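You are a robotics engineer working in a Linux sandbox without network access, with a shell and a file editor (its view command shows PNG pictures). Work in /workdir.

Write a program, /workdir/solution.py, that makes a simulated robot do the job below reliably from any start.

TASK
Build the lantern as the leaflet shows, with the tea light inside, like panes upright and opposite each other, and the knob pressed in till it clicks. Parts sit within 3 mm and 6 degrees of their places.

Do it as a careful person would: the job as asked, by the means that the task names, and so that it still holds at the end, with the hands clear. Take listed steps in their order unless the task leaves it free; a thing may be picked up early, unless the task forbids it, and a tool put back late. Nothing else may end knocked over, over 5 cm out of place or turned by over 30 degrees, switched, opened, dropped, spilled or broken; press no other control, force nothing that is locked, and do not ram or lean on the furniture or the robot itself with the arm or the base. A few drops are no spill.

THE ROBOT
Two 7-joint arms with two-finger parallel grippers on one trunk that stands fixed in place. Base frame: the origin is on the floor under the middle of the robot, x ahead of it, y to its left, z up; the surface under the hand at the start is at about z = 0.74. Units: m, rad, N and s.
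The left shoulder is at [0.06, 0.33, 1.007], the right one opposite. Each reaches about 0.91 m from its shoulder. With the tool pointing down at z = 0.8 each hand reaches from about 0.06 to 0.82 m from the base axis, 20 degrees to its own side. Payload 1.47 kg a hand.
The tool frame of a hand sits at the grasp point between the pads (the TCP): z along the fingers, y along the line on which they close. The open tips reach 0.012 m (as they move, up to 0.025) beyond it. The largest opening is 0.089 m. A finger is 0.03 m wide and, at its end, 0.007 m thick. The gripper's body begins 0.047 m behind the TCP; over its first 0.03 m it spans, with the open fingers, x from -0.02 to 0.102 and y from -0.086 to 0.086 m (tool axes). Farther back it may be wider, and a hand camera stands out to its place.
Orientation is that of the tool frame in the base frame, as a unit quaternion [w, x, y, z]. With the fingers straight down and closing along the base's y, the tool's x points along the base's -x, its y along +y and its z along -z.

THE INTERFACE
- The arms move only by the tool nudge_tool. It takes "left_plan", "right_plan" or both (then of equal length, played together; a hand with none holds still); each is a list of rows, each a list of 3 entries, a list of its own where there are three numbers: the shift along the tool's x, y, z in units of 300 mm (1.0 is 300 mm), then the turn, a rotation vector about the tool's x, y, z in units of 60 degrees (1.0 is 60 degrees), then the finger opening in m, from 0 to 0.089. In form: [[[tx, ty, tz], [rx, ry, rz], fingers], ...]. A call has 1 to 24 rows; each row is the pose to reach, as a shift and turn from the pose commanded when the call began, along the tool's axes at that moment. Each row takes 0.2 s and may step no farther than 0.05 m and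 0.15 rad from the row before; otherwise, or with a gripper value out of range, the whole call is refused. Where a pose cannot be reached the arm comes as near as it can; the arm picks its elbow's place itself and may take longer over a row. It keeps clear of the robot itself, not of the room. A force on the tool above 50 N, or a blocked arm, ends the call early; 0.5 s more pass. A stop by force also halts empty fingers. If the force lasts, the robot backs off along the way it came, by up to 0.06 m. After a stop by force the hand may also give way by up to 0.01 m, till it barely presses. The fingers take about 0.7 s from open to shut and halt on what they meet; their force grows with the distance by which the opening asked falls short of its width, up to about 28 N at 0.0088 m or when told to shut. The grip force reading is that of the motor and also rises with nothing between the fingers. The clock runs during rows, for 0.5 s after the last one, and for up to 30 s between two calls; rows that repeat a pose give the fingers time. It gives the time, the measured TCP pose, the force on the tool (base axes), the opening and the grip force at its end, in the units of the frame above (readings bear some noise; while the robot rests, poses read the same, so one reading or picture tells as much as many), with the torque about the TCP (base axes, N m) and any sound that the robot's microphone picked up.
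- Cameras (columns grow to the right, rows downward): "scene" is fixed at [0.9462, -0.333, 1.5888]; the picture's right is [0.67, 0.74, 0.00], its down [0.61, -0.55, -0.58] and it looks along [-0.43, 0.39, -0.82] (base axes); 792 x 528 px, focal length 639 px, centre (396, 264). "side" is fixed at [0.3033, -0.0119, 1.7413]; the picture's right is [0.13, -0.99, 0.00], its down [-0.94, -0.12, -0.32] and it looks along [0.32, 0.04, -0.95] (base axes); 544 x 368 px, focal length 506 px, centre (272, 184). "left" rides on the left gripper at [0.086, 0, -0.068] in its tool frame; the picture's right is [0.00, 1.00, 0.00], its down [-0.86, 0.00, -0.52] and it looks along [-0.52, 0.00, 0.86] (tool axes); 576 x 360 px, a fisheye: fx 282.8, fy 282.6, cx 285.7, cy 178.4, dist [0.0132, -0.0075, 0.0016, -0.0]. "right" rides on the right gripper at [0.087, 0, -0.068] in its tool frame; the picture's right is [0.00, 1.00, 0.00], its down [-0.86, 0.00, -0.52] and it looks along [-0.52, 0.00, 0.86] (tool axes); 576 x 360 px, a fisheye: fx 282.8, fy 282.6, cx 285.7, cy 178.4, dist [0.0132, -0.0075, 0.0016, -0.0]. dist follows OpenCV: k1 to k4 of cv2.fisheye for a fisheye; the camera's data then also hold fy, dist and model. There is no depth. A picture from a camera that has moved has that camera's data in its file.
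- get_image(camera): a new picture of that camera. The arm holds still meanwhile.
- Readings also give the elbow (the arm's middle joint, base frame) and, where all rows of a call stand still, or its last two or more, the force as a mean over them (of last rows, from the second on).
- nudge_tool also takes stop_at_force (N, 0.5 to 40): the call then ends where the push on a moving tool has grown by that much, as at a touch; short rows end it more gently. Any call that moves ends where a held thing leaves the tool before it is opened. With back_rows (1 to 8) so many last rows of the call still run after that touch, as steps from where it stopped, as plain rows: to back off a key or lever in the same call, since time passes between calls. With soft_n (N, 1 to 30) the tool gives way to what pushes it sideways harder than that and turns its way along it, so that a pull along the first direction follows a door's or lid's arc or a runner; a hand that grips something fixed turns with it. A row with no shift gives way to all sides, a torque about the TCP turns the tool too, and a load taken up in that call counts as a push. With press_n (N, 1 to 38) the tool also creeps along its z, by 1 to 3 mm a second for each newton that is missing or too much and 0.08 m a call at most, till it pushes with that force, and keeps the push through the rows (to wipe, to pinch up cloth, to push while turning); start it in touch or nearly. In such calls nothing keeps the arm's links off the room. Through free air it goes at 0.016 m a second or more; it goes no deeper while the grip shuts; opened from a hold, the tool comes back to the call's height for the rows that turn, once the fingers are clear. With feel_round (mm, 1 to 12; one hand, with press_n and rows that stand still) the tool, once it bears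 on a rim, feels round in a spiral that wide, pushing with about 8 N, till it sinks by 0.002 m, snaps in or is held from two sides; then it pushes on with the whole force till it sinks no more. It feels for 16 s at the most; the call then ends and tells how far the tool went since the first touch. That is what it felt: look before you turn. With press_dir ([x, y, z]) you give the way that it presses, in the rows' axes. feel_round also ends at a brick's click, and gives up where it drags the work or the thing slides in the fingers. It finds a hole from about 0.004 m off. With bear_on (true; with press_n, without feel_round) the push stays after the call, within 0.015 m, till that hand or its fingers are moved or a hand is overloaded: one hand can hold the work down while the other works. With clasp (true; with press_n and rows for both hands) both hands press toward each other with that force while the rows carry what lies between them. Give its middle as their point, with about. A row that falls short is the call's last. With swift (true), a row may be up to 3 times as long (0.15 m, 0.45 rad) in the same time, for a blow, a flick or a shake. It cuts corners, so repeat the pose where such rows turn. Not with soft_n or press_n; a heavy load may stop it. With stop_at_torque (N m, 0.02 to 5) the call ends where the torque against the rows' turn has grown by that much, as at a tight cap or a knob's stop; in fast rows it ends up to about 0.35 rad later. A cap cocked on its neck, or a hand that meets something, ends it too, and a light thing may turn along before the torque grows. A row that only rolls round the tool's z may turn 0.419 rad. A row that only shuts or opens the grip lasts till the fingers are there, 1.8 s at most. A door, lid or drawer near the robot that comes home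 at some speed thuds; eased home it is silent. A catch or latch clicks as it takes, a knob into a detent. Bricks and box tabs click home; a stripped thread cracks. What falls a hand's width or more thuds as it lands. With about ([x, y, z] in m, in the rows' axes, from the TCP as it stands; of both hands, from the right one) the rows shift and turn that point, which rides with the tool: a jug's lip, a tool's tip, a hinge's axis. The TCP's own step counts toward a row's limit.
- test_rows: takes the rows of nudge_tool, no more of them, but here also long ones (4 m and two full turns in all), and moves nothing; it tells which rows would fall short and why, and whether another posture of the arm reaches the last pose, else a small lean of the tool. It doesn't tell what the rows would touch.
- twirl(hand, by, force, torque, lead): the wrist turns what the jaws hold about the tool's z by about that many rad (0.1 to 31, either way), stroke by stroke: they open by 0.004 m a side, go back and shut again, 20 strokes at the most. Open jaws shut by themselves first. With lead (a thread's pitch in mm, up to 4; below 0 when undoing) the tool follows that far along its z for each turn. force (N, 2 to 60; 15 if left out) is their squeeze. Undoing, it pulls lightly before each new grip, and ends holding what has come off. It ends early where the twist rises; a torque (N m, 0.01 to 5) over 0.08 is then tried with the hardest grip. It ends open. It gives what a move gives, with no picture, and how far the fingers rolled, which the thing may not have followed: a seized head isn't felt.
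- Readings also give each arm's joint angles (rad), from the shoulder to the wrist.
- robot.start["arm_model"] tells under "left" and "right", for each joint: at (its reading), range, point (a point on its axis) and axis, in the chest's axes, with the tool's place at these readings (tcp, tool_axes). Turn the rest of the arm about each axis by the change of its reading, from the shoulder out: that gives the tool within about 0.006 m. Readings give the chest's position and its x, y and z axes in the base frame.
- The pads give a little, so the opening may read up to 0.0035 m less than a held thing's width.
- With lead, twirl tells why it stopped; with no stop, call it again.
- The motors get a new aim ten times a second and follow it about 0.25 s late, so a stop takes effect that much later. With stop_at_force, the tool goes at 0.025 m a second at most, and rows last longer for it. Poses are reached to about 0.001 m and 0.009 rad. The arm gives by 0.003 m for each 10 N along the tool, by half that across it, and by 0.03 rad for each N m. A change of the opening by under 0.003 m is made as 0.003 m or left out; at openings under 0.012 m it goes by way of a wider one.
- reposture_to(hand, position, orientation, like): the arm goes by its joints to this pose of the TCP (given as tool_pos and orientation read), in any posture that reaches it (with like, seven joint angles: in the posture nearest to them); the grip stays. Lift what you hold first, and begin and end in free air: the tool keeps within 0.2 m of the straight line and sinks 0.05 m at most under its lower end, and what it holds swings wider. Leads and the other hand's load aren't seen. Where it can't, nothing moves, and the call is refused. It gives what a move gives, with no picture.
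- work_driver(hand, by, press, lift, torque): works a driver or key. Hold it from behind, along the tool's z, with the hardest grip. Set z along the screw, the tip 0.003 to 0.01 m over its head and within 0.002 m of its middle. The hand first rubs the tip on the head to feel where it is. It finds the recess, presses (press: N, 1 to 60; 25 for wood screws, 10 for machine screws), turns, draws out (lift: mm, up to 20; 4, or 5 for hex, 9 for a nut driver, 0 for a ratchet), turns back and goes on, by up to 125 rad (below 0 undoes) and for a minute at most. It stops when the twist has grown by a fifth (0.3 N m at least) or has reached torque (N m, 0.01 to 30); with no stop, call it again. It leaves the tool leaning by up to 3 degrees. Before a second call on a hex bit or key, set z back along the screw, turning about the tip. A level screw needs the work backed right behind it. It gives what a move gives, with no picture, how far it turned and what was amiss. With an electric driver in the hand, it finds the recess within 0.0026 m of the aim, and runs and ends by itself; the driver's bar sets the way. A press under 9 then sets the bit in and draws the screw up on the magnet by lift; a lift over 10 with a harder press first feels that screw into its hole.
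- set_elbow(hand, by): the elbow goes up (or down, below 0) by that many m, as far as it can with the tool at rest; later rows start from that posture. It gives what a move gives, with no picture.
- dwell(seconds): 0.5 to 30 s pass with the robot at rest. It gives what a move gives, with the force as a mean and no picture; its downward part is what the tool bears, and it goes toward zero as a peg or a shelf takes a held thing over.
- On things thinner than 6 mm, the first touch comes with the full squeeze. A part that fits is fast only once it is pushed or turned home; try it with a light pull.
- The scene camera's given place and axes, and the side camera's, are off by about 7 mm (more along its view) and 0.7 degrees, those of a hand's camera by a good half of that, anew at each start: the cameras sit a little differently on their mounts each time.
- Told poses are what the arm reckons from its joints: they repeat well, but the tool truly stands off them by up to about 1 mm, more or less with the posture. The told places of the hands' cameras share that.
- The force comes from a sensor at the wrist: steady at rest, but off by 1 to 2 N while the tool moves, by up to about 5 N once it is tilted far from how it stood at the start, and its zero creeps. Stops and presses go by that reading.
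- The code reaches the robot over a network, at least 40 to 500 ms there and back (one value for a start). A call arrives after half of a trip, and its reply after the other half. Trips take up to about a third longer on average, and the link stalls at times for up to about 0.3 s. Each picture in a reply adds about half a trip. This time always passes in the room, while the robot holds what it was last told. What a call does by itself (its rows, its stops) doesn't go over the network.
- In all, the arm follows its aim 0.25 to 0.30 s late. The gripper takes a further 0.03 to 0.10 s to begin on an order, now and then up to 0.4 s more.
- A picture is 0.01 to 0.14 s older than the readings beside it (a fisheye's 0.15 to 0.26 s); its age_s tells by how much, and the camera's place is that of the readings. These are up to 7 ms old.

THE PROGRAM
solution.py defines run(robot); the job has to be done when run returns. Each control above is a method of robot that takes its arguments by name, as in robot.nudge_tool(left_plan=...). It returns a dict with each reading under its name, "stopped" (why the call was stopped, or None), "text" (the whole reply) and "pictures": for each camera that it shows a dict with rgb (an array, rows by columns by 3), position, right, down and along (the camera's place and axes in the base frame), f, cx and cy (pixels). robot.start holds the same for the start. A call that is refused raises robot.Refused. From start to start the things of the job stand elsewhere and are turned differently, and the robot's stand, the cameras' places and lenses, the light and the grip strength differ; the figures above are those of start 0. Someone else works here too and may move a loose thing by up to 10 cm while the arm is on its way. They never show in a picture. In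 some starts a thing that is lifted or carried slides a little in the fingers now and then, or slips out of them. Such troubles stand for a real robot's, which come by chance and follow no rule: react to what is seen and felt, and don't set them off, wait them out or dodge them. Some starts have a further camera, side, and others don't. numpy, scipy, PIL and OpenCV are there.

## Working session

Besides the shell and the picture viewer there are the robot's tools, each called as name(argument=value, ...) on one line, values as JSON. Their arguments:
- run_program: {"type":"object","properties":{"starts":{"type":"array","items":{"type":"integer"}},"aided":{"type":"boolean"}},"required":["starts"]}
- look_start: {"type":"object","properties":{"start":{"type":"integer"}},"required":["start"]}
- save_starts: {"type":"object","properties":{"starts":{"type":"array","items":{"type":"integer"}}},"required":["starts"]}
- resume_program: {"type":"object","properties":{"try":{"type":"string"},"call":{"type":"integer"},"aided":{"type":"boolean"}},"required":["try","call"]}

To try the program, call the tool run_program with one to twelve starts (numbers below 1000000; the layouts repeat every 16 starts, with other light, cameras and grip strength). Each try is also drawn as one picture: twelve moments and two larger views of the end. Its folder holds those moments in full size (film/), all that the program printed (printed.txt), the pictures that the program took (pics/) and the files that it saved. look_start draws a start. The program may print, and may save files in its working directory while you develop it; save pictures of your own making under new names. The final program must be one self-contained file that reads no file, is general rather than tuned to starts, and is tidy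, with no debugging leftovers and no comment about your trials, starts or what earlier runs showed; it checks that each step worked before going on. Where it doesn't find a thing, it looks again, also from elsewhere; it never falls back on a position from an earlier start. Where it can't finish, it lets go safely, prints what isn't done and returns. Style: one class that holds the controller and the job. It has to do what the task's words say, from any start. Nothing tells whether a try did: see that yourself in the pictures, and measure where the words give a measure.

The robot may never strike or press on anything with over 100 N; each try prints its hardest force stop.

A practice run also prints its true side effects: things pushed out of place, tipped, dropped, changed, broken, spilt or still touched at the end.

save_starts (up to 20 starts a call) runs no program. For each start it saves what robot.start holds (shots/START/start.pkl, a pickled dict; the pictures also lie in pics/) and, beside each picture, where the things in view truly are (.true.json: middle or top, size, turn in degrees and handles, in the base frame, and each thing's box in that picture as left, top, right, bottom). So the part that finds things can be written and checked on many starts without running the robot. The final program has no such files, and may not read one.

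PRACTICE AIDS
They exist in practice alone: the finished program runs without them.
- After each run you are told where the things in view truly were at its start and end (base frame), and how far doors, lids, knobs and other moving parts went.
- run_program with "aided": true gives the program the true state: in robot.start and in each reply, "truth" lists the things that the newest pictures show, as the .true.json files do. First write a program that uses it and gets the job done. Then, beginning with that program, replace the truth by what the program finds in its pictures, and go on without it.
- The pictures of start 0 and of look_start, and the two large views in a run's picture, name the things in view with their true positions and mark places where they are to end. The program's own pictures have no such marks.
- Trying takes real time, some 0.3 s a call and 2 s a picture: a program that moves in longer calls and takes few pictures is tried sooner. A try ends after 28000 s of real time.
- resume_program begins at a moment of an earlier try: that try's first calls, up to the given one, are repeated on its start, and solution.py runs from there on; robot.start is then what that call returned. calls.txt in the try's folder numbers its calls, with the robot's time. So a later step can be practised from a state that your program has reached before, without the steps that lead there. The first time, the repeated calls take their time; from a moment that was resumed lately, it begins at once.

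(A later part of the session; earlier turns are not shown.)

```bash
cd /workdir && cat src/60_job.py
```

```text
    def survey(self):
        views = self.overview('left', [(600, 450), (600, 250), (600, 50)]) + self.overview('right', [(600, 300), (600, 100)])
        if not self.calibrated:
            self.calibrate(views)
        self.take_stock(views)

    def loose(self, name):
        return [thing for thing in self.things if thing.kind == name and not any(thing is slot.part for slot in self.slots)]

    # ---- Choosing grasps

    def effort(self, hand, tools, rise):
        """The cost of tool poses that the hand must also reach from above, and their postures; NaN out of reach."""
        _, first, index = np.unique(tools.reshape(-1, 16).round(2) + 0.0, axis=0, return_index=True, return_inverse=True)
        distinct, arm = tools.reshape(-1, 4, 4)[first], self.arms[hand]
        low, high = np.full((2, len(first), 7), np.nan)
        upright = lean_of(distinct) < 103
        low[upright] = solve(arm, distinct[upright])
        reached = ~np.isnan(low[:, 0])
        if reached.any():
            high[reached] = solve_from(arm, raised(rise) @ distinct[reached], low[reached])
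        costs = np.maximum(strain(low), strain(high)) + 0.3 * lean_of(distinct)
        return costs[index].reshape(tools.shape[:-2]), low[index].reshape(*tools.shape[:-2], 7)

    def crowding(self, part, tool, opening):
        """The cost of having the open hand at a pose among the other things."""
        obstacles, pieces = self.scenery(part), gripper(tool, opening)
        if gap_between(pieces, obstacles, 2) < 0.6:
            return np.inf
        gap = min(gap_between(gripper(tool @ raised(-back), opening), obstacles, 8) for back in (7, 40))
        return 6 * (8 - gap) + 2 * overreach(pieces)

    def plan(self, part, goals, hands=HANDS):
        """The best hand and grasp for bringing a part to any one of some poses, or None."""
        spec = KINDS[part.kind]
        grasps = [grasp for grasp in spec.grasps if lean_of(part.pose @ grasp.tool) < 62]
        holds, options = np.array([grasp.tool for grasp in grasps]), []
        for hand in hands:
            (pick, first), (place, second) = (self.effort(hand, part.pose @ holds, 45),
                                              self.effort(hand, np.array(goals)[:, None] @ holds, spec.depth + 20))
            costs = pick + place + [grasp.cost for grasp in grasps] + 1.5 * abs(first - second).max(2)
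            options += [(costs[g, k], hand, g, k) for g, k in np.argwhere(np.isfinite(costs))]
        best, at_pick = None, {}
        for cost, hand, g, k in sorted(options):
            if best is not None and cost >= best.cost:
                break
            grasp, tool = grasps[k], part.pose @ holds[k]
            if k not in at_pick:
                fits = part is self.base or gap_between(gripper(tool, grasp.opening), [part], 2) > 0.5
                at_pick[k] = self.crowding(part, tool, grasp.opening) if fits else np.inf
            cost += at_pick[k]
            if cost < (best.cost if best else np.inf):
                cost += self.crowding(part, goals[g] @ holds[k], grasp.width + 9)
            if cost < (best.cost if best else np.inf):
                best = Record(cost=cost, hand=hand, grasp=grasp, goal=g)
        return best

    def stretch(self, hand, point):
        return norm((point - self.arms[hand].points[0])[..., :2], axis=-1)

    def building_spot(self):
        """Where the base should stand: in easy reach of both hands, apart from the other things, near where it is."""
        if max(self.stretch(hand, self.base.pose[:3, 3]) for hand in HANDS) < 655:
            return None
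        turn = turn_of(self.base.pose)[2]
        spots = np.array([self.base.pose] + [yawed(turn + yaw, (x, y, TABLE)) for x in range(455, 640, 12)
                                             for y in range(-180, 181, 12) for yaw in (0, -14, 14, -28, 28)])
        points = np.vstack([moved(thing.pose, thing.shape.skin[:120]) for thing in self.scenery(self.base)])
        gaps = np.array([abs(moved(inv(spot), points)[:, :2]).max(1).min() - 60 for spot in spots])
        costs = (np.maximum(0, np.maximum(*[self.stretch(hand, spots[:, :3, 3]) for hand in HANDS]) - 600)
                 + 2 * np.maximum(0, 45 - gaps) + 1000 * (gaps < 12) + 0.1 * norm((spots - spots[0])[:, :3, 3], axis=1)
                 + 0.2 * abs(turn_of(inv(spots[0]) @ spots)[:, 2]))
        return spots[costs.argmin()] if costs.min() < costs[0] - 35 else None

    # ---- Taking and putting

    def examine(self, part):
        """Measures a loose part from close by. Returns the views."""
        hand = min(HANDS, key=lambda side: self.stretch(side, part.pose[:3, 3]))
        self.park(other_hand(hand))
        views = self.inspect(hand, part)
        if self.measure(part, views, (7, 4, 2, 2)) < 0.45:
            raise RuntimeError(f'the {part.kind} is not where it was seen')
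        if part.kind == 'post':
            while groove_turn(part, self.things, views)[1] < 0.7 and len(views) < 5:
                views = self.inspect(hand, part, (190,), views)
                self.measure(part, views)
            turn, certainty = groove_turn(part, self.things, views)
            print('grooves', turn, round(certainty, 2))
            part.pose = part.pose @ yawed(turn)
        return views

    def take(self, hand, part, grasp, views):
        self.park(other_hand(hand))
        self.jaws[hand] = grasp.opening
        self.travel(hand, part.pose @ grasp.tool @ raised(-40))
        view = self.look(hand)
        if self.measure(Record(**vars(part)), [view], (3, 2), (1, 1, 0.3, 0.3, 0.3, 1)) < 0.3:
            raise RuntimeError(f'the {part.kind} is not where it was seen')
        self.measure(part, views + [view], (3, 2), (1.5, 1.5, 0.5, 0.5, 0.5, 2))
        goal = part.pose @ grasp.tool
        self.straight(hand, goal @ raised(-30))
        self.straight(hand, goal, 3, stop_at_force=5)
        if norm((self.tool(hand) - goal)[:3, 3]) > 3:
            raise RuntimeError(f'the fingers met something before the {part.kind}')
        self.set_jaws(hand, 0)
        if abs(self.width(hand) - grasp.width + 1) > 3.2 or self.width(hand) < 1:
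            raise RuntimeError(f'the fingers did not close on the {part.kind}')
        off = inv(self.tool(hand)) @ part.pose @ grasp.tool
        part.grip = pose(off[:3, 3] * (1, 0, 1), turn_of(off) * (0, 1, 0)) @ inv(grasp.tool)
        part.origin, part.width, part.pose = part.pose, self.width(hand), self.tool(hand) @ part.grip
        self.held[hand] = part
        self.straight(hand, raised(8 if part is self.base else 30) @ self.aim[hand], 6)

    def seat(self, slot):
        """The pose for a slot, taken from the parts that it will touch."""
        under = {'red pane': 'post', 'green pane': 'post', 'frame': 'post', 'roof': 'frame', 'knob': 'roof'}.get(slot.kind)
        bearers = [other for other in self.slots if other.kind == under and norm((other.pose - slot.pose)[:2, 3]) < 65]
        if not bearers:
            return self.base.pose @ slot.pose, []
        corners = np.array(slab(12, 12, 0, 0))
        nominal = np.vstack([moved(self.base.pose @ other.pose, corners + (0, 0, other.part.shape.high[2])) for other in bearers])
        actual = np.vstack([moved(other.part.pose, corners + (0, 0, other.part.shape.high[2])) for other in bearers])
        a, b = ((points - points.mean(0)) @ (1, 1j, 0) for points in (nominal, actual))
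        shift = pose(actual.mean(0) * (1, 1, 0)) @ yawed(np.angle(b @ a.conj(), deg=True)) @ pose(-nominal.mean(0) * (1, 1, 0))
        return shift @ self.base.pose @ slot.pose, [other.part for other in bearers]

    def watch(self, hand):
        """Brings the free hand to where its camera sees the foot of the held part from the side."""
        helper, part = other_hand(hand), self.held[hand]
        self.jaws[helper] = 89.0
        self.travel(helper, *self.vantages(helper, part.pose[:3, 3], 285, (-26, -36, -46), subject=part,
                                           drop=KINDS[part.kind].depth + 14,
                                           across=np.cross(self.tool(hand)[:3, 1], (0, 0, 1))))

    def sight(self, hand):
        """Pictures from both hands. The lantern is measured in the first one; the second is made to agree with it."""
        own, side = self.look(hand), self.look(other_hand(hand))
        carry(self.lantern(), levelled(self.base.pose, TABLE))
        fit(self.lantern(), self.things, [own], (2, 2, 0.7, 0.1, 0.1, 1.5), (6, 3, 2), axes=self.base.pose)
        before = self.base.pose
        agreement = fit(self.lantern(), self.things, [side], (3, 3, 1.5, 0.3, 0.3, 1.5), (8, 4, 2, 2), axes=before)
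        carry(self.lantern() + [side], before)
        if agreement < 0.4:
            raise RuntimeError('the lantern is not where it was seen')
        return [own, side]

    def line_up(self, hand, goal):
        """Brings the held part's foot over a goal. The joints settle a little differently at each approach."""
        part, wish = self.held[hand], goal
        self.straight(hand, wish @ inv(part.grip), 5)
        for allowed in (0.35, 0.4, 0.45, 0.5, 0.6):
            miss = (goal - part.pose)[:3, 3] * (1, 1, 0)
            if norm(miss) < allowed:
                break
            wish = pose(0.5 * miss) @ wish
            self.follow(hand, [raised(rise) @ wish @ inv(part.grip) for rise in (5, 5, 0, 0)])

    def sink(self, hand, depth, force=4):
        """Lowers the hand until it meets something, gently at both ends of the way."""
        drops = [0.0]
        while drops[-1] < depth:
            drops.append(drops[-1] + (5 if 12 < drops[-1] < depth - 18 else 1.3))
        self.follow(hand, [raised(-drop) @ self.aim[hand] for drop in drops[1:]], stop_at_force=force)

    def release(self, hand):
        part, self.held[hand] = self.held[hand], None
        self.set_jaws(hand, min(89, part.width + 10))
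        self.straight(hand, self.aim[hand] @ raised(-40), 8)

    def put(self, hand, slot, turn):
        part, spec = self.held[hand], KINDS[slot.kind]
        self.travel(hand, raised(spec.depth + 14) @ self.seat(slot)[0] @ yawed(turn) @ inv(part.grip))
        self.watch(hand)
        for across in [(0, 0), (0, 0), (0, 1), (0, -1), (1, 0), (-1, 0), (1, 1), (-1, -1), (1, -1), (-1, 1)]:
            views = self.sight(hand)
            for bearer in self.seat(slot)[1]:
                fit([bearer], self.things, views, (0.5, 0.5, 0.1, 0.3, 0.3, 1), (3, 2), axes=bearer.pose)
            fit([part], self.things, views, (2, 0.4, 5, 0.4, 1.5, 0.4), (10, 5, 2, 2), axes=self.tool(hand))
            part.grip = inv(self.tool(hand)) @ part.pose
            goal = self.seat(slot)[0] @ yawed(turn)
            aside = unit(self.tool(hand)[:3, 1] * (1, 1, 0))
            shift = spec.play * (across[0] * np.cross(aside, (0, 0, 1)) + across[1] * aside)
            self.line_up(hand, pose(shift) @ raised(spec.depth + 3) @ goal)
            short = 8 if slot.kind.endswith('pane') else 0
            self.sink(hand, spec.depth + (3 - short if short else 9), 4 if short else 8)
            height = (part.pose - goal)[2, 3] - short
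            print('height', round(height, 1))
            if height < min(4, spec.depth / 2) or (slot.kind == 'knob' and height < 4.5):
                break
            self.straight(hand, raised(spec.depth + 6 - height - short) @ self.aim[hand], 8)
        else:
            raise RuntimeError(f'the {part.kind} does not go in')
        self.release(hand)
        part.pose, slot.part = goal @ yawed(-turn), None
        views = self.sight(hand)
        part.pose = self.seat(slot)[0]
        agreement = self.measure(part, views, (5, 3, 2), (1, 1, 2, 1, 1, 1.5))
        print('placed', part.kind, round(agreement, 2), (inv(self.base.pose @ slot.pose) @ part.pose)[:3, 3].round(1))
        slot.part = part

    def set_down(self, hand, goal):
        part = self.held[hand]
        self.travel(hand, raised(8) @ goal @ inv(part.grip))
        self.sink(hand, 14)
        self.release(hand)

    def move_base(self, spot):
        views = self.examine(self.base)
        choice = self.plan(self.base, [spot @ yawed(turn) for turn in QUARTERS])
        self.take(choice.hand, self.base, choice.grasp, views)
        self.set_down(choice.hand, spot @ yawed(QUARTERS[choice.goal]))
        self.examine(self.base)

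    def add(self, name):
        """Fetches a part and puts it into one of the open slots of its kind."""
        if not self.loose(name):
            raise RuntimeError(f'no {name} is to be seen')
        part = min(self.loose(name), key=lambda thing: min(self.stretch(hand, thing.pose[:3, 3]) for hand in HANDS))
        views = self.examine(part)
        ways = [(slot, turn) for slot in self.slots if slot.kind == name and slot.part is None for turn in KINDS[name].turns]
        choice = self.plan(part, [self.seat(slot)[0] @ yawed(turn) for slot, turn in ways])
        if choice is None:
            raise RuntimeError(f'no grasp brings the {name} to its place')
        self.take(choice.hand, part, choice.grasp, views)
        self.put(choice.hand, *ways[choice.goal])

    def press_knob(self):
        knob = self.slots[-1].part
        tools = np.array([downward(yaw, 0, moved(knob.pose, (0, 0, 24 + finger_tip(0) + 12))) for yaw in range(0, 360, 20)])
        costs = np.array([self.effort(hand, tools, 20)[0] for hand in HANDS])
        side, k = np.unravel_index(np.nanargmin(costs), costs.shape)
        hand = HANDS[side]
        self.park(other_hand(hand))
        self.jaws[hand] = 0.0
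        self.travel(hand, tools[k])
        self.sink(hand, 16, 3)
        for force in (10, 18, 26, 33, 38):
            self.follow(hand, [self.aim[hand]] * 8, press_n=force)
        self.straight(hand, raised(40) @ self.aim[hand], 8)
        self.clicked = True

    def build(self):
        for hand in HANDS:
            self.unfold(hand)
        self.survey()
        spot = self.building_spot()
        if spot is not None:
            self.move_base(spot)
        for slot in self.slots:
            self.add(slot.kind)
        self.press_knob()
        for hand in HANDS:
            self.park(hand)


def run(robot):
    LanternBuilder(robot).build()
```

```bash
cd /workdir && cat src/50_class.py
```

```text
class LanternBuilder:
    """Drives the robot through the leaflet. A step that goes wrong raises RuntimeError and is begun afresh."""

    def __init__(self, robot):
        self.robot, self.reading = robot, robot.start
        self.arms = {hand: arm_of(robot.start, hand) for hand in HANDS}
        self.aim = {hand: self.tool(hand) for hand in HANDS}
        self.jaws = {hand: min(89.0, self.width(hand)) for hand in HANDS}
        self.mount = {hand: np.eye(4) for hand in HANDS}
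        self.held, self.sounds = dict.fromkeys(HANDS), 0
        self.things, self.base, self.calibrated, self.clicked = [], None, False, False
        self.slots = [Record(kind=name, pose=where, part=None) for name, where in LEAFLET]

    # ---- Readings and motion

    def tool(self, hand):
        result = pose(np.array(self.reading[hand + '_tool_pos']) * 1000)
        result[:3, :3] = Rotation.from_quat(np.roll(self.reading[hand + '_orientation'], -1)).as_matrix()
        return result

    def width(self, hand):
        return self.reading[hand + '_width'] * 1000

    def joints(self, hand):
        return np.array(self.reading[hand + '_joint angles'])

    def note(self, hand, reading, goal):
        """Takes in the reply to a move. Returns whether the hand got to its goal."""
        self.reading = reading
        self.sounds += reading['text'].count('click')
        error = inv(goal) @ self.tool(hand)
        arrived = not reading['stopped'] and norm(error[:3, 3]) < 4 and norm(turn_of(error)) < 2.5
        self.aim[hand] = goal @ pose(error[:3, 3] / 2, turn_of(error) / 2) if arrived else self.tool(hand)
        for side, part in self.held.items():
            if part is not None and self.width(side) < max(part.width - 6, 1):
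                self.held[side] = None
                self.things = [thing for thing in self.things if thing is not part]
                raise RuntimeError(f'the {part.kind} slipped out of the fingers')
            if part is not None:
                part.pose = self.tool(side) @ part.grip
        return arrived

    def follow(self, hand, way, **options):
        """Leads a hand through a list of poses. Returns whether it got to the last."""
        for first in range(0, len(way), 24):
            rows = inv(self.aim[hand]) @ np.array(way[first:first + 24])
            plan = [[(row[:3, 3] / 300).tolist(), (turn_of(row) / 60).tolist(), self.jaws[hand] / 1000] for row in rows]
            reading = self.robot.nudge_tool(**{hand + '_plan': plan}, **options)
            if not self.note(hand, reading, self.aim[hand] @ rows[-1]):
                return False
        return True

    def line(self, start, goal, step):
        turn, shift = turn_of(inv(start) @ goal), (goal - start)[:3, 3]
        count = int(max(norm(shift) / step, norm(turn) / 6)) + 1
        return [pose(shift * share) @ start @ pose(turn=turn * share) for share in np.arange(1, count + 1) / count]

    def straight(self, hand, goal, step=15, **options):
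        way = self.line(self.aim[hand], goal, step)
        return self.follow(hand, way + way[-1:] * (not options), **options)

    def set_jaws(self, hand, opening):
        self.jaws[hand] = float(opening)
        self.follow(hand, [self.aim[hand]] * 3)

    # ---- Keeping clear

    def scenery(self, without=None):
        return [thing for thing in self.things if thing is not without]

    def obstacles(self, hand, without=None):
        other = other_hand(hand)
        return [thing for thing in self.scenery(without) if thing is not self.held[hand]] + gripper(
            self.tool(other), self.width(other))

    def clearance(self, hand, tool, opening):
        part = self.held[hand]
        load = [Record(shape=part.shape, pose=tool @ part.grip)] if part else []
        return gap_between(gripper(tool, self.width(hand) if part else opening) + load, self.obstacles(hand))

    def elbow_room(self, hand, joints, drop=0):
        """For rows of joint angles: the gap to the other arm, also when that has sunk by drop."""
        other = other_hand(hand)
        theirs = limbs(self.arms[other], self.joints(other)[None])[0]
        theirs, own = np.vstack([theirs - (0, 0, drop * share, 0) for share in (0, 0.5, 1)]), limbs(self.arms[hand], joints)[:, :, None]
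        return (norm(own[..., :3] - theirs[:, :3], axis=-1) - own[..., 3] - theirs[:, 3]).min((1, 2))

    def route(self, hand, goal):
        """The lowest clear way to a pose, as tool poses; None if there is none."""
        arm, start, now = self.arms[hand], self.tool(hand), self.joints(hand)
        ends = np.r_[solve(arm, goal[None]), solve_from(arm, goal[None], now[None])]
        costs = np.nan_to_num(strain(ends) + 2 * abs(ends - now).max(1), nan=1e9)
        opening = max(self.width(hand), self.jaws[hand])
        tight = [(tool[:3, 3], self.clearance(hand, tool, opening) - 2) for tool in (start, goal)]
        spill = 25 + max(overreach(gripper(tool, opening)) for tool in (start, goal))
        room = min(5, self.elbow_room(hand, now[None])[0] - 5)

        def clear(tool):
            margin = min(25, *[gap + 0.25 * norm(tool[:3, 3] - at) for at, gap in tight])
            return self.clearance(hand, tool, opening) >= margin and overreach(gripper(tool, opening)) < spill

        for aside, end in itertools.product((0, 120, 240), ends[np.argsort(costs)][np.sort(costs) < 1e9]):
            for level in min(start[2, 3], goal[2, 3]) + np.array([0, 20, 45, 75, 110, 160, 220, 290]):
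                stops = [now, self.aloft(arm, start, now, level, aside), self.aloft(arm, goal, end, level, aside), end]
                if np.isnan(stops).any():
                    continue
                joints = np.vstack([np.linspace(a, b, int(abs(b - a).max() / 0.01) + 2) for a, b in zip(stops, stops[1:])])
                way = forward(arm, joints)[0]
                if self.elbow_room(hand, joints[::4]).min() > room and all(map(clear, thinned(way, 24, 6))):
                    return thinned(way, 45, 8) + [goal, goal]
        return None

    def aloft(self, arm, tool, joints, level, aside):
        """The posture for a pose raised to a level, moved aside towards the arm's own side and drawn into reach."""
        shoulder = arm.points[0]
        shift = (0, np.clip(shoulder[1] - tool[1, 3], -aside, aside), max(0, level - tool[2, 3]))
        if not any(shift):
            return joints
        inward = unit((shoulder - tool[:3, 3]) * (1, 1, 0))
        trials = np.array([pose(inward * pull + shift) @ tool for pull in range(0, 150, 15)])
        found = solve_from(arm, trials, np.tile(joints, (len(trials), 1)))
        return found[np.isnan(found[:, 0]).argmin()]

    def travel(self, hand, *goals):
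        """Goes to the first of some poses that has a clear way."""
        for _ in range(3):
            way = next(filter(None, (self.route(hand, goal) for goal in goals)), None)
            if way is None:
                raise RuntimeError(f'the {hand} hand has no clear way')
            if self.follow(hand, way):
                return
            if self.reading['stopped']:
                break
        raise RuntimeError(f'the {hand} hand was held up on its way')

    def resting_pose(self, hand):
        side = 1 if hand == 'left' else -1
        return downward(180 + 60 * side, 0, (370, 540 * side, TABLE + 320))

    def park(self, hand):
        if norm((self.tool(hand) - self.resting_pose(hand))[:3, 3]) > 20:
            if self.route(hand, self.resting_pose(hand)) is None:
                self.travel(other_hand(hand), self.resting_pose(other_hand(hand)))
            self.travel(hand, self.resting_pose(hand))

    def unfold(self, hand):
        """Takes an arm that is high above the table to its resting pose, with the elbow up and the wrist untwisted."""
        goal = self.resting_pose(hand)
        self.note(hand, self.robot.reposture_to(
            hand=hand, position=(goal[:3, 3] / 1000).tolist(), like=solve(self.arms[hand], goal[None])[0].tolist(),
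            orientation=np.roll(Rotation.from_matrix(goal[:3, :3]).as_quat(), 1).tolist()), goal)

    # ---- Looking

    def look(self, hand):
        picture = self.robot.get_image(camera=hand)['pictures'][hand]
        told = pose(np.array(picture['position']) * 1000)
        told[:3, :3] = Rotation.from_matrix(np.array([picture[k] for k in ('right', 'down', 'along')]).T).as_matrix()
        view = Record(hand=hand, told=told, pose=told @ self.mount[hand], lens=np.r_[picture['dist'][::-1], 1],
                      focal=np.array([picture['f'], picture['fy']]), centre=np.array([picture['cx'], picture['cy']]),
                      rig=[piece for side in HANDS for piece in gripper(self.tool(side), self.width(side), side != hand)])
        read_colours(view, picture['rgb'])
        return view

    def vantages(self, hand, target, span, pitches=(12, 0, -14), views=(), subject=None, across=(0, 0, 0), floor=0, drop=0):
        """The best few tool poses from which the camera sees a point from about a range.

        It looks from other sides than the views did, and square to the direction across. The subject is in
        plain sight. The hand is no lower than floor, and leaves the other hand room to sink by drop.
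        """
        tools = np.array([downward(yaw, pitch, target) @ pose((-86, 0, 68) - np.array([-0.42, 0, 0.91]) * span * factor)
                          for yaw in range(0, 360, 20) for pitch in pitches for factor in (1, 1.25)])
        postures, eyes = solve(self.arms[hand], tools), tools[:, :3] @ (86, 0, -68, 1)
        costs = strain(postures) + 9 * abs(postures - self.joints(hand)).max(1) + 40 * np.log(norm(eyes - target, axis=1))
        costs += 70 * (unit((eyes - target) * (1, 1, 0)) @ across) ** 2
        room = self.elbow_room(hand, np.nan_to_num(postures), drop)
        costs += np.where(room < 15, np.nan, 0.7 * np.maximum(0, 70 - room))
        for view in views:
            apart = np.degrees(np.arccos(np.clip(unit(eyes - target) @ unit(view.pose[:3, 3] - target), -1, 1)))
            costs += 1.5 * np.maximum(0, 45 - apart)
        for k in np.flatnonzero(np.isfinite(costs)):
            if tools[k, 2, 3] < floor or self.clearance(hand, tools[k], 89) < 30 or overreach(gripper(tools[k], 89)) > 5:
                costs[k] = np.nan
            elif subject is not None:
                rays = moved(subject.pose, subject.shape.skin[:80]) - eyes[k]
                hidden = cast(self.obstacles(hand, subject), eyes[k], unit(rays))[0] < norm(rays, axis=1) - 2
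                weights = np.exp(-norm(rays + eyes[k] - target, axis=1) / 30)
                costs[k] += 120 * hidden @ weights / weights.sum()
        return tools[np.argsort(costs)[:min(6, np.isfinite(costs).sum())]]

    def observe(self, hand, target, spans, views=(), **wishes):
        """The given views and new pictures of a point, from one range after another."""
        views, self.jaws[hand] = list(views), 89.0
        for span in spans:
            tools = self.vantages(hand, target, span, views=views, **wishes)
            if len(tools):
                self.travel(hand, *tools)
                views.append(self.look(hand))
        return views

    def inspect(self, hand, thing, spans=(190, 190), views=()):
        return self.observe(hand, moved(thing.pose, thing.shape.middle), spans, views, subject=thing,
                            across=0.8 * thing.pose[:3, 0] * thing.kind.endswith('pane'))

    def overview(self, hand, places):
        """Pictures of stretches of the table from high above."""
        side = 1 if hand == 'left' else -1
        self.park(other_hand(hand))
        return [view for x, y in places
                for view in self.observe(hand, np.array([x, y * side, TABLE]), (400, 400), floor=TABLE + 270)]

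    def new_thing(self, name, where, doubt):
        return Record(kind=name, shape=SHAPES[name], pose=where, doubt=doubt, known=False)

    def measure(self, thing, views, reaches=(5, 3, 2), doubt=None):
        """Refines a thing's pose. Returns how well it then agrees with the views, from 0 to 1."""
        views = [view for view in views if norm((view.pose - thing.pose)[:3, 3]) < 560]
        support = fit([thing], self.things, views, thing.doubt if doubt is None else doubt, reaches)
        return support * min(1, filling(thing, self.scenery(thing), views) / (0.4 if thing.kind == 'tea light' else 0.65))

    def overlaps(self, thing):
        points = moved(thing.pose, thing.shape.skin[:200])
        return any((distance(other.shape, moved(inv(other.pose), points)) < (3 if other.kind == thing.kind else -1)).mean() > 0.25
                   for other in self.things)

    def hunches(self, name):
        """Poses at which a thing would stand in a row with, or under, the posts and panes found so far."""
        poses = []
        for thing in self.things:
            upright = thing.pose[2, 2] > 0.99
            if upright and thing.kind == 'post' and name == 'post block':
                poses += [levelled(thing.pose, TABLE) @ yawed(turn) @ pose((shift, 0, 0))
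                          for turn in (0, 90) for shift in range(-104, 105, 52)]
            if upright and thing.kind.endswith('pane') and name == 'pane block':
                poses += [levelled(thing.pose, TABLE) @ yawed(90, (0, shift, 0)) for shift in range(-75, 76, 50)]
            if upright and thing.kind.endswith('pane') and name.endswith('pane'):
                poses += [levelled(thing.pose, TABLE + 5) @ pose((0, shift, 0)) for shift in range(-150, 151, 50)]
        return np.reshape(poses, (-1, 4, 4))

    def search(self, name, poses, views, doubt, least):
        """Adds those things of a kind that are not yet known and show in the views near one of the given poses."""
        form = SHAPES[name]
        for other in self.things:
            if other.kind in (name, 'frame', 'base') and len(poses):
                middles = poses[:, :3, :3] @ form.middle + poses[:, :3, 3]
                poses = poses[distance(other.shape, moved(inv(other.pose), middles)) > 8]
        for where in best_poses(form, poses[:2500], views, self.missing(name) + 2, np.minimum(doubt, (2, 2, 2, 5, 5, 5))):
            thing = self.new_thing(name, where, doubt)
            if self.missing(name) > 0 and self.measure(thing, views, (4, 2.5, 2)) > least and not self.overlaps(thing):
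                self.things.append(thing)

    def missing(self, name):
        return KINDS[name].count - sum(thing.kind == name for thing in self.things)

    def take_stock(self, views):
        """Keeps the things that still show where they were and searches for all others."""
        if self.base is not None and any(thing is self.base for thing in self.things):
            fit(self.lantern(), self.things, views, (3, 3, 0.3, 0.1, 0.1, 3))
        for thing in list(self.things):
            if thing.kind != 'frame rest' and not any(thing is part for part in self.held.values()):
                trial = Record(**vars(thing))
                self.things = self.scenery(thing)
                if self.measure(trial, views) > 0.4:
                    self.things.append(thing)
                    thing.pose = thing.pose if norm((trial.pose - thing.pose)[:3, 3]) < 2 else trial.pose
        space = carve(views, (340, -520, TABLE + 2), (860, 660, TABLE + 132))
        known = list(self.things)
        for least in (0.3, 0.36, 0.45):
            for name, spec in KINDS.items():
                lean = 2 if name.endswith(' pane') or name == 'knob' else 0.3
                doubt = (3, 3, 0.5, lean, lean, 8)
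                if self.missing(name) > 0 and spec.rests:
                    self.search(name, self.hunches(name), views, doubt, least)
                if self.missing(name) > 0 and spec.rests:
                    self.search(name, propose(space, SHAPES[name], spec.rests), views, doubt, least)
            for thing in [thing for thing in self.things if not any(thing is other for other in known)][::-1]:
                if self.measure(thing, views, (4, 2.5, 2)) < 0.45:
                    self.things = self.scenery(thing)
            if not any(self.missing(name) for name in KINDS if KINDS[name].rests):
                break
        self.base = next((thing for thing in self.things if thing.kind == 'base'), None)
        for frame in self.loose('frame'):
            if self.missing('frame rest') > 0 and abs(frame.pose[2, 3] - TABLE - 14) < 3:
                self.things.append(self.new_thing('frame rest', raised(-14) @ frame.pose, None))

    def lantern(self):
        return [self.base] + [slot.part for slot in self.slots if slot.part is not None]

    def calibrate(self, views):
        """Finds how each camera really sits on its hand, from pictures of the base."""
        space = carve(views, (340, -520, TABLE + 2), (860, 660, TABLE + 15))
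        poses = propose(space, SHAPES['base'], KINDS['base'].rests)[:2500]
        cells = ((poses[:, :3, 3] + (0, 0, 12) - space.low) / space.step).round().astype(int)
        solid = space.agreement[np.ravel_multi_index(cells.T, space.size, mode='clip'), LIGHT] > 0.4
        found = best_poses(SHAPES['base'], poses[solid], views, 3, (3, 3, 0, 0, 0, 3))
        if not found:
            raise RuntimeError('the base is not to be seen')
        base = self.new_thing('base', found[0], None)
        for hand in HANDS[::-1]:
            self.park(other_hand(hand))
            close = self.observe(hand, moved(base.pose, (0, 0, 14)), (300, 240, 280, 240, 240), floor=TABLE + 175)
            mount, far = np.eye(4), [view for view in views if view.hand == hand]
            if len(close) < 3 or fit([base], [], close, (8, 8, 0.3, 0.1, 0.1, 4), (14, 9, 5, 3, 2, 2), mount=mount) < 0.75:
                raise RuntimeError('the pictures of the base disagree')
            for view in far:
                view.pose = view.told @ mount
            fit([base], [], close + far, (8, 8, 0.3, 0.1, 0.1, 4), (8, 5, 3, 2, 2), mount=mount)
            self.mount[hand] = mount
            views += close[::2]
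        self.calibrated = True
```

```bash
cd /workdir && cat src/30_vision.py src/40_arm.py
```

```text
FINGER = shape((slab(30, 7, -19, 0, (0, 3.5)), BLACK, BLACK), (slab(30, 12.5, -43, -19, (0, 6.25)), BLACK, BLACK),
               (slab(30, 16, -43, -42, (0, 8)) + slab(30, 43, -70, -62, (0, 21.5)), BLACK, BLACK))
PALM = shape((slab(42, 104, -80, -47), BLACK, BLACK), (slab(84, 116, -160, -75, corner=20), BLACK, BLACK),
             (slab(32, 50, -135, -80, (-50, 0)), BLACK, BLACK), (lathed((52, -300), (52, -160), sides=8), BLACK, BLACK))
CAMERA = shape((slab(84, 70, -115, -47, (62, 0)), BLACK, BLACK))


def gripper(tool, opening, camera=True):
    finger = pose((0, opening / 2, finger_tip(opening)))
    pieces = [(FINGER, tool @ finger), (FINGER, tool @ yawed(180) @ finger), (PALM, tool)] + [(CAMERA, tool)] * camera
    return [Record(shape=form, pose=where) for form, where in pieces]


def sigmoid(x):
    return 1 / (1 + np.exp(-np.clip(x, -30, 30)))


def read_colours(view, rgb):
    """Gives a view its picture, balanced on the table's colour, and each pixel's likeness to each material."""
    height, width = rgb.shape[:2]
    eye = view.pose[:3, 3]
    rays = rays_of(view, np.stack(np.mgrid[1:height:3, 1:width:3][::-1], -1))
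    hidden = np.isfinite(cast(view.rig, eye, rays.reshape(-1, 3))[0]).reshape(rays.shape[:2])
    hidden |= rays @ view.pose[:3, 2] < 0.5
    ground = eye + rays * ((TABLE - eye[2]) / np.minimum(rays[..., 2:], -0.01))
    smooth = cv2.GaussianBlur(rgb.astype(np.float32), (0, 0), 0.8) + 0.5
    logs = np.log(smooth[1::3, 1::3])
    chroma, tint = logs[..., ::2] - logs[..., 1:2], np.array([0.02, -0.1])
    bare = ~hidden & (logs[..., 1] > np.percentile(logs[..., 1], 90) - 0.9)
    near = bare & (abs(ground[..., 0] - 570) < 200) & (abs(ground[..., 1]) < 600)
    for window in (0.11, 0.05, 0.03):
        alike = norm(chroma - tint, axis=-1) < window
        alike &= near if (near & alike).sum() > 300 else bare
        tint = np.median(chroma[alike], 0) if alike.any() else tint
    table = np.exp((np.median(logs[..., 1][alike]) if alike.any() else 5) + np.insert(tint, 1, 0)).astype(np.float32)
    view.image = rgb / table
    view.hidden = cv2.resize(ndimage.binary_dilation(hidden).astype(np.uint8), (width, height)) > 0
    logs = np.log(smooth / table + 0.05)
    level = logs[..., 1]
    r, b = logs[..., 0] - level, logs[..., 2] - level
    red, green = sigmoid((r + 0.55 * b - 0.27) / 0.025), sigmoid((-r - 0.15 * b - 0.07) / 0.015)
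    brass = sigmoid((-b - 0.39) / 0.03) * sigmoid((level + 0.95) / 0.08) * (1 - green)
    wood = sigmoid((r - 0.3 * b - 0.125) / 0.018) * (1 - red) * (1 - green) * (1 - brass)
    pale = sigmoid((level - 3 * b - 3.45 * r + 0.48) / 0.08)
    black = sigmoid((-level - 1.75) / 0.12)
    plain = np.clip(1 - wood - red - green - brass, 0, 1) * sigmoid((level + 1) / 0.1)
    weight = cv2.resize(plain, None, fx=0.25, fy=0.25, interpolation=cv2.INTER_AREA) + 1e-4
    around = cv2.GaussianBlur(weight * cv2.resize(level, weight.shape[::-1]), (0, 0), 7) / cv2.GaussianBlur(weight, (0, 0), 7)
    white = plain * sigmoid((level - cv2.resize(around, (width, height)) + 3 * (r + b) - 0.14) / 0.05)
    view.belief = np.stack([wood * pale, wood * (1 - pale) * (1 - black), red, green, white, brass, plain, black], -1)


def in_picture(view, pixels, margin=4):
    return ((pixels > margin) & (pixels < np.array(view.image.shape[1::-1]) - 1 - margin)).all(-1)


def look_up(table, pixels, *channel):
    columns = np.clip(pixels[..., 0].round().astype(int), 0, table.shape[1] - 1)
    return table[(np.clip(pixels[..., 1].round().astype(int), 0, table.shape[0] - 1), columns, *channel)]


def expected_edges(view, thing, scenery):
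    """The edge samples of a thing that part two materials in a view: points, normals and the two colours."""
    eye, edges = view.pose[:3, 3], thing.shape.edges
    sight = moved(inv(thing.pose), eye) - edges[:, :3]
    first, second = (sight * edges[:, 6:9]).sum(1) > 0, (sight * edges[:, 9:12]).sum(1) > 0
    edges = edges[(first != second) | (first & (edges[:, 12] != edges[:, 13]))]
    points = moved(thing.pose, edges[:, :3])
    pixels = project(view, points)
    along = project(view, moved(thing.pose, edges[:, :3] + 0.2 * edges[:, 3:6])) - pixels
    keep = in_picture(view, pixels, 6)
    points, pixels, normals = points[keep], pixels[keep], unit(along[keep])[:, ::-1] * (1, -1)
    probes = pixels[:, None] + np.array([0, -2.0, -0.5, 0.5, 2.0])[:, None] * normals[:, None]
    depth, colour = (a.reshape(-1, 5) for a in cast(scenery + view.rig, eye, rays_of(view, probes).reshape(-1, 3)))
    keep = ((depth[:, 0] > norm(points - eye, axis=1) - 0.7) & (colour[:, 1] == colour[:, 2])
            & (colour[:, 3] == colour[:, 4]) & (colour[:, 2] != colour[:, 3]) & (colour[:, 2:4].min(1) < PLAIN))
    return points[keep], normals[keep], colour[keep, 2:4]


def trace_edges(view, pixels, normals, colours, reach):
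    """Seeks each edge along its normal: the offset in pixels, its likeness to the one expected, its bright side."""
    steps = np.arange(-reach - 2, reach + 2.1, 0.5)
    line = pixels[:, None] + steps[:, None] * normals[:, None]
    profile = sum(sample(view.image, line + k * normals[:, None, ::-1] * (1, -1)) for k in (-1, 0, 1)) / 3
    slope = ndimage.gaussian_filter1d(profile, 1.3, axis=1, order=1, mode='nearest')
    strength = norm(slope, axis=2)
    before, after = (look_up(view.belief, line, colours[:, k:k + 1]) for k in (0, 1))
    known = colours < PLAIN
    likeness = np.maximum((before[:, :-8] - before[:, 8:]) * known[:, :1], (after[:, 8:] - after[:, :-8]) * known[:, 1:])
    middle = strength[:, 4:-4]
    peaks = (middle >= strength[:, 3:-5]) & (middle >= strength[:, 5:-3])
    score = np.clip(likeness, 0, 1) * peaks * np.sqrt(middle) * np.exp(-0.5 * (steps[4:-4] / (reach + 1)) ** 2)
    rows, best = np.arange(len(pixels)), score.argmax(1)
    a, b, c = (strength[rows, best + k] for k in (3, 4, 5))
    offset = steps[best + 4] + 0.25 * np.clip((a - c) / np.minimum(a - 2 * b + c, -1e-9), -1, 1)
    return offset, (likeness * peaks)[rows, best], np.sign(slope[rows, best + 4].sum(1))


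def fit(group, scenery, views, spread, reaches=(6, 3, 2), axes=None, mount=None):
    """Moves a group of things as one until their edges lie on those in the views.

    spread is the doubt about the present pose: shifts and turns in the given axes. With mount, the
    camera's seat on the hand is adjusted as well. Returns the share of edge samples that agree.
    """
    if axes is None:
        axes = pose(moved(group[0].pose, group[0].shape.middle))
    scenery = group + [t for t in scenery if not any(t is g for g in group)]
    starts = [inv(axes) @ thing.pose for thing in group]
    stiffness = 1 / np.r_[spread, 0.3, (4, 4, 8, 0.8, 0.8, 0.8) if mount is not None else [1e-6] * 6] ** 2
    state, support = np.zeros(13), 0.0
    for reach in reaches:
        centre, marks = axes @ pose(state[:3], state[3:6]), []
        for view in views:
            found = [expected_edges(view, thing, scenery) for thing in group]
            points, normals, colours = (np.concatenate(column) for column in zip(*found))
            if len(points) > 3:
                pixels = project(view, points)
                offset, likeness, bright = trace_edges(view, pixels, normals, colours, reach)
                marks.append((view, moved(inv(centre), points), normals, (pixels * normals).sum(1) + offset,
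                              np.clip(likeness * 2 - 0.3, 0, 1), bright))
        if not marks:
            return 0.0
        for scale in np.geomspace(reach / 2, reach / 5, 4):
            matrix, vector, agree = np.diag(stiffness), -stiffness * state, []
            for view, local, normals, seen, trust, bright in marks:
                points = moved(centre, local)
                across = (project(view, points + 0.1 * np.eye(4, 3, -1)[:, None]) * normals).sum(2)
                miss, gradient = seen - across[0] - state[6] * bright, (across[1:] - across[0]).T / 0.1
                levers = [np.radians(np.cross(points - about[:3, 3], gradient)) for about in (centre, view.pose)]
                rows = np.c_[gradient @ axes[:3, :3], levers[0] @ axes[:3, :3], bright,
                             -gradient @ view.pose[:3, :3], -levers[1] @ view.pose[:3, :3]]
                weight = trust / (1 + (miss / scale) ** 2) ** 1.5 * min(1, 25 / len(miss)) / 0.2 ** 2
                matrix += rows.T @ (rows * weight[:, None])
                vector += rows.T @ (miss * weight)
                agree.append((trust > 0.3) & (abs(miss) < 1.1))
            state += np.linalg.solve(matrix, vector)
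            centre, support = axes @ pose(state[:3], state[3:6]), np.concatenate(agree)
            for view in views if mount is not None else ():
                view.pose = view.told @ mount @ pose(state[7:10], state[10:])
        for thing, start in zip(group, starts):
            thing.pose = centre @ start
    if mount is not None:
        mount[:] = mount @ pose(state[7:10], state[10:])
    return support.sum() / (len(support) + 4)


def visible(view, points, scenery):
    sight = points - view.pose[:3, 3]
    return in_picture(view, project(view, points)) & (
        cast(scenery + view.rig, view.pose[:3, 3], unit(sight))[0] > norm(sight, axis=1) - 1)


def filling(thing, scenery, views):
    """The share of a thing's visible skin that has the colour it should have."""
    chosen = np.flatnonzero(thing.shape.tints < PLAIN)[:250]
    points, total, count = moved(thing.pose, thing.shape.skin[chosen]), 0.0, 1.0
    for view in views:
        facing = -(unit(points - view.pose[:3, 3]) * (thing.shape.normals[chosen] @ thing.pose[:3, :3].T)).sum(1)
        weight = np.clip(facing, 0, 1) * visible(view, points, scenery + [thing])
        total += weight @ look_up(view.belief, project(view, points), thing.shape.tints[chosen])
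        count += weight.sum()
    return total / count


def carve(views, low, high, step=4.0):
    """For each cell of a block of space and each material: how well all views agree that it is there."""
    cells = np.stack(np.meshgrid(*[np.arange(a, b, step, np.float32) for a, b in zip(low, high)], indexing='ij'), -1)
    points = cells.reshape(-1, 3)
    total, count = np.zeros((len(points), PLAIN), np.float32), np.zeros(len(points), np.float32)
    for view in views:
        shown = np.stack([cv2.dilate(view.belief[..., k], np.ones((3, 3))) for k in range(PLAIN)], -1)
        evidence = np.log(np.minimum(shown + 0.2 * (1 - view.belief[..., PLAIN:BLACK]) + 0.02, 1))
        near = np.flatnonzero(norm(points - view.pose[:3, 3], axis=1) < 600)
        pixels = project(view, points[near])
        seen = in_picture(view, pixels, 1) & ~look_up(view.hidden, pixels)
        total[near[seen]] += look_up(evidence, pixels[seen])
        count[near[seen]] += 1
    agreement = np.exp(total / np.maximum(count, 1)[:, None]) * (count[:, None] >= 2)
    return Record(points=points, agreement=agreement, size=np.array(cells.shape[:3]), low=np.array(low), step=step)


def outline_scores(form, poses, views):
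    """For many poses of a shape: how well its outline parts its own colour from the rest in the views."""
    probes, total, count = form.probes, 0.0, 25.0
    colours = probes[:, 15].astype(int)
    for view in views:
        eye = np.einsum('hji,hj->hi', poses[:, :3, :3], view.pose[:3, 3] - poses[:, :3, 3])
        first, second = (eye @ n.T > (n * probes[:, 6:9]).sum(1) for n in (probes[:, 9:12], probes[:, 12:15]))
        rows, columns = np.nonzero(np.where(probes[:, 16] > 0, first, first != second) & (norm(eye, axis=1) < 620)[:, None])
        inner, outer = (project(view, (probes[:, k:k + 3] @ poses[:, :3, :3].transpose(0, 2, 1))[rows, columns]
                                + poses[rows, :3, 3]) for k in (0, 3))
        seen = in_picture(view, outer, 1) & ~look_up(view.hidden, inner)
        own = look_up(view.belief, inner, colours[columns])
        total += np.bincount(rows, seen * own * (1 - 0.9 * look_up(view.belief, outer, colours[columns])), len(poses))
        count += np.bincount(rows, seen, len(poses))
    return total / count


def propose(space, form, attitudes):
    """Poses at which a shape lies within carved space; attitudes are (turn, height of its origin or None)."""
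    tints = [tint for tint in np.unique(form.tints)[::-1] if tint < PLAIN]
    strides = np.array([space.size[1] * space.size[2], space.size[2], 1])
    seeds = np.flatnonzero(space.agreement[:, tints[0]] > 0.3)
    cells, poses, scores = np.stack(np.unravel_index(seeds, space.size), 1), [np.zeros((0, 4, 4))], [[]]
    for turn, height in attitudes:
        skin, shown = moved(turn, form.skin), form.normals @ turn[2, :3] > -0.5
        own = np.flatnonzero(shown & (form.tints == tints[0]))
        crown = own[norm((skin[own] - (*skin.mean(0)[:2], skin[own, 2].max() - 7)) * (0.1, 0.1, 1), axis=1).argmin()]
        inner = np.concatenate([np.flatnonzero(shown & (form.tints == tint))[:50 // len(tints)] for tint in tints])
        origins = space.points[seeds] - skin[crown]
        if height is None:
            chosen = np.flatnonzero(abs(origins[:, 2] + skin[:, 2].min() - TABLE - 10) < 15)
            chosen = chosen[::len(chosen) // 300 + 1]
        else:
            chosen = np.flatnonzero(abs(origins[:, 2] - height) <= space.step / 2)
            origins[:, 2] = height
        at = cells[chosen, None] + ((skin[inner] - skin[crown]) / space.step).round().astype(int)
        score = space.agreement[np.clip(at, 0, space.size - 1) @ strides, form.tints[inner]].mean(1)
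        poses.append(np.tile(turn, ((score > 0.25).sum(), 1, 1)))
        poses[-1][:, :3, 3] = origins[chosen[score > 0.25]]
        scores.append(score[score > 0.25])
    scores = np.concatenate(scores)
    return np.concatenate(poses)[np.argsort(-scores - 0.25 * np.random.default_rng(0).random(len(scores)))[:20000]]


def best_poses(form, poses, views, count, jitter):
    """The few distinct poses that suit the views best, each improved by random trials of the given size."""
    draw, scores, result = np.random.default_rng(0), outline_scores(form, poses, views), []
    middles = poses[:, :3, :3] @ form.middle + poses[:, :3, 3]
    while len(result) < count and len(scores) and scores.max() > 0.08:
        best = poses[scores.argmax()]
        scores[norm(middles - moved(best, form.middle), axis=1) < 14] = 0
        for size in (1, 0.7, 0.4):
            steps = np.r_[np.zeros((1, 6)), draw.normal(size=(50, 6))] * jitter * size
            trials, middle = np.tile(np.eye(4), (len(steps), 1, 1)), pose(moved(best, form.middle))
            trials[:, :3, :3], trials[:, :3, 3] = Rotation.from_rotvec(steps[:, 3:], degrees=True).as_matrix(), steps[:, :3]
            trials = middle @ trials @ inv(middle) @ best
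            marks = outline_scores(form, trials, views)
            best = trials[marks.argmax()]
        result.append((marks.max(), best))
    return [best for _, best in sorted(result, key=lambda entry: -entry[0])]


def groove_turn(post, scenery, views):
    """The turn about a post's length that brings its own x and y onto its two grooved faces, and how sure that is."""
    across, heights, marks = np.arange(-6.5, 6.6, 0.5), np.arange(8, 100, 4.0), np.zeros(4)
    face = np.stack(np.broadcast_arrays(9.0, across, heights[:, None]), -1)
    for view, side in itertools.product(views, range(4)):
        frame = post.pose @ yawed(90 * side)
        points = moved(frame, face)
        sight = moved(inv(frame), view.pose[:3, 3]) - (9, 0, 70)
        clear = visible(view, points[:, 3::10].reshape(-1, 3), scenery).reshape(len(heights), -1).all(1)
        pixels = project(view, points[clear])
        if clear.sum() >= 8 and sight[0] > 0.15 * norm(sight):
            profile = np.log(np.maximum(sample(view.image, pixels), 0) + 0.05)
            flanks = profile[:, :5].mean(1, keepdims=True) + profile[:, -5:].mean(1, keepdims=True)
            stripe = norm(np.median(profile[:, 8:-8] - flanks / 2, 0), axis=1).max()
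            width = norm(pixels[:, -1] - pixels[:, 0], axis=1).mean()
            marks[side] += np.clip(np.log(stripe / 0.25 + 1e-3), -1, 1) * min(1, width / 16) ** 2
    pairs = marks + np.roll(marks, -1)
    return 90 * pairs.argmax(), pairs.max() - np.sort(pairs)[-2]


def arm_of(start, hand):
    """The arm's kinematic chain in the base frame."""
    model, chest = start['arm_model'][hand], pose(np.array(start['chest position']) * 1000)
    chest[:3, :3] = np.array(start['chest axes']).T
    tool = pose(np.array(model['tcp']) * 1000)
    tool[:3, :3] = Rotation.from_matrix(np.array(model['tool_axes']).T).as_matrix()
    return Record(at=np.array(model['at']), limits=np.array(model['range']), tool=chest @ tool,
                  points=moved(chest, np.array(model['point']) * 1000), axes=unit(np.array(model['axis']) @ chest[:3, :3].T))


def forward(arm, joints):
    """Tool poses, joint places and joint axes for rows of joint angles."""
    turn, shift, points, axes = np.tile(np.eye(3), (len(joints), 1, 1)), 0, [], []
    for k in range(7):
        points.append(turn @ arm.points[k] + shift)
        axes.append(turn @ arm.axes[k])
        cross, angle = np.cross(np.eye(3), arm.axes[k]), (joints[:, k] - arm.at[k])[:, None, None]
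        turn = turn @ (np.eye(3) + np.sin(angle) * cross + (1 - np.cos(angle)) * (cross @ cross))
        shift = points[-1] - turn @ arm.points[k]
    tools = np.tile(np.eye(4), (len(joints), 1, 1))
    tools[:, :3, :3], tools[:, :3, 3] = turn @ arm.tool[:3, :3], turn @ arm.tool[:3, 3] + shift
    return tools, np.stack(points, 1), np.stack(axes, 1)


def limbs(arm, joints):
    """For rows of joint angles: balls (x, y, z, radius) that fill the arm, the hand and its camera."""
    tools, points, axes = forward(arm, joints)
    knots = np.stack([points[:, 0], points[:, 2], points[:, 3], points[:, 4] + 342 * axes[:, 4], points[:, 4],
                      points[:, 6] + 97 * axes[:, 6], points[:, 6], tools[:, :3] @ (0, 0, -90, 1),
                      tools[:, :3] @ (86, 0, -75, 1), tools[:, :3, 3]], 1)
    radii = np.broadcast_to(np.array([85, 85, 85, 75, 75, 70, 55, 55, 35, 25])[:, None], (len(joints), 10, 1))
    return ndimage.zoom(np.concatenate([knots, radii], 2), (1, 4.6, 1), order=1)


def solve_from(arm, goals, joints):
    """Joint angles for tool poses, sought from the given ones; rows are NaN where a pose is out of easy reach."""
    joints, ease = joints.copy(), np.array([1, 1, 0.05, 1, 0.6, 1, 1])
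    for _ in range(22):
        tools, points, axes = forward(arm, joints)
        miss = np.c_[(goals - tools)[:, :3, 3] / 300,
                     np.radians(turn_of(goals[:, :3, :3] @ tools[:, :3, :3].transpose(0, 2, 1)))]
        rates = np.concatenate([np.cross(axes, tools[:, None, :3, 3] - points) / 300, axes], 2) * ease[:, None]
        step = ease * (rates @ np.linalg.solve(rates.transpose(0, 2, 1) @ rates + 3e-4 * np.eye(6), miss[..., None]))[..., 0]
        joints += step / np.maximum(1, abs(step).max(1, keepdims=True) / 0.4)
        joints[:, 3] = np.maximum(joints[:, 3], 0.5)
    good = (norm(miss, axis=1) < 0.003) & (joints[:, 3] > 0.62)
    good &= ((joints > arm.limits[:, 0] + 0.12) & (joints < arm.limits[:, 1] - 0.12)).all(1)
    return np.where(good[:, None], joints, np.nan)


def solve(arm, goals):
    """Joint angles for tool poses with the elbow up, trying a few postures in turn."""
    result = np.full((len(goals), 7), np.nan)
    outward = goals[:, :3, 3] - 200 * goals[:, :3, 2] - arm.points[0]
    for swivel, wrist in ((0, 0), (0, 1.1), (0, -1.1), (0.6, 0), (-0.6, 0)):
        todo = np.flatnonzero(np.isnan(result[:, 0]) & (norm(outward, axis=1) < 790))
        if len(todo):
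            joints = np.tile([0, 0.3, swivel, 1.7, wrist, 1.0, 0], (len(todo), 1))
            joints[:, 0] = np.arctan2(outward[todo, 1], outward[todo, 0]) * np.sign(arm.axes[0, 2]) - swivel
            tools, _, axes = forward(arm, joints)
            twist = Rotation.from_matrix(goals[todo, :3, :3] @ tools[:, :3, :3].transpose(0, 2, 1)).as_quat(True)
            joints[:, 6] = 2 * np.arctan2((twist[:, :3] * axes[:, 6]).sum(1), twist[:, 3])
            result[todo] = solve_from(arm, goals[todo], joints)
    return result


def strain(joints):
    """The cost of postures: stretched, twisted or near the end of the wrist's turn."""
    return (25 * np.maximum(0, 0.95 - joints[..., 3]) + 5 * abs(joints[..., 2]) + 3 * abs(joints[..., 4])
            + 15 * np.maximum(0, abs(joints[..., 6]) - 2.5))


def downward(yaw, pitch=0, at=(0, 0, 0)):
    """A tool pose with the fingers down; at yaw 0 its camera is on the robot's side."""
    return yawed(yaw, at) @ pose(turn=(0, 180 + pitch, 0))


def lean_of(tools):
    return np.degrees(np.arccos(np.clip(-tools[..., 2, 2], -1, 1)))


def thinned(way, shift, turn):
    """Poses picked from a dense way, with steps up to the given sizes, and shorter ones near its ends."""
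    left = np.cumsum(np.r_[0, norm(np.diff(way[::-1, :3, 3], axis=0), axis=1)])[::-1]
    picked = [way[0]]
    for before, tool, rest in zip(way, way[1:], left[1:]):
        longest = min(shift, 12 + 0.4 * min(rest, left[0] - rest))
        if norm((tool - picked[-1])[:3, 3]) > longest or norm(turn_of(inv(tool) @ picked[-1])) > turn:
            picked.append(before)
    return picked[1:] + [way[-1]]


def gap_between(pieces, obstacles, limit=30.0):
    """The least distance from some things to the table and to other things."""
    gap = limit
    for piece in pieces:
        form, centre = piece.shape, moved(piece.pose, piece.shape.middle)
        if centre[2] - form.radius < TABLE + gap:
            gap = min(gap, (form.skin @ piece.pose[2, :3]).min() + piece.pose[2, 3] - TABLE)
        for other in obstacles:
            if norm(moved(other.pose, other.shape.middle) - centre) < form.radius + other.shape.radius + gap:
                points = moved(inv(piece.pose) @ other.pose, other.shape.skin)
                points = points[((points > form.low - limit) & (points < form.high + limit)).all(1)]
                gap = min(gap, distance(form, points).min()) if len(points) else gap
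    return gap


def overreach(pieces):
    """How far things reach into the back of the table, where the leaflet and the boxes stand."""
    points = np.vstack([moved(piece.pose, piece.shape.skin[:150]) for piece in pieces])
    return max(0, (points[:, 0] - 770 - 0.35 * (points[:, 2] - TABLE))[points[:, 2] < TABLE + 290].max(initial=0))
```

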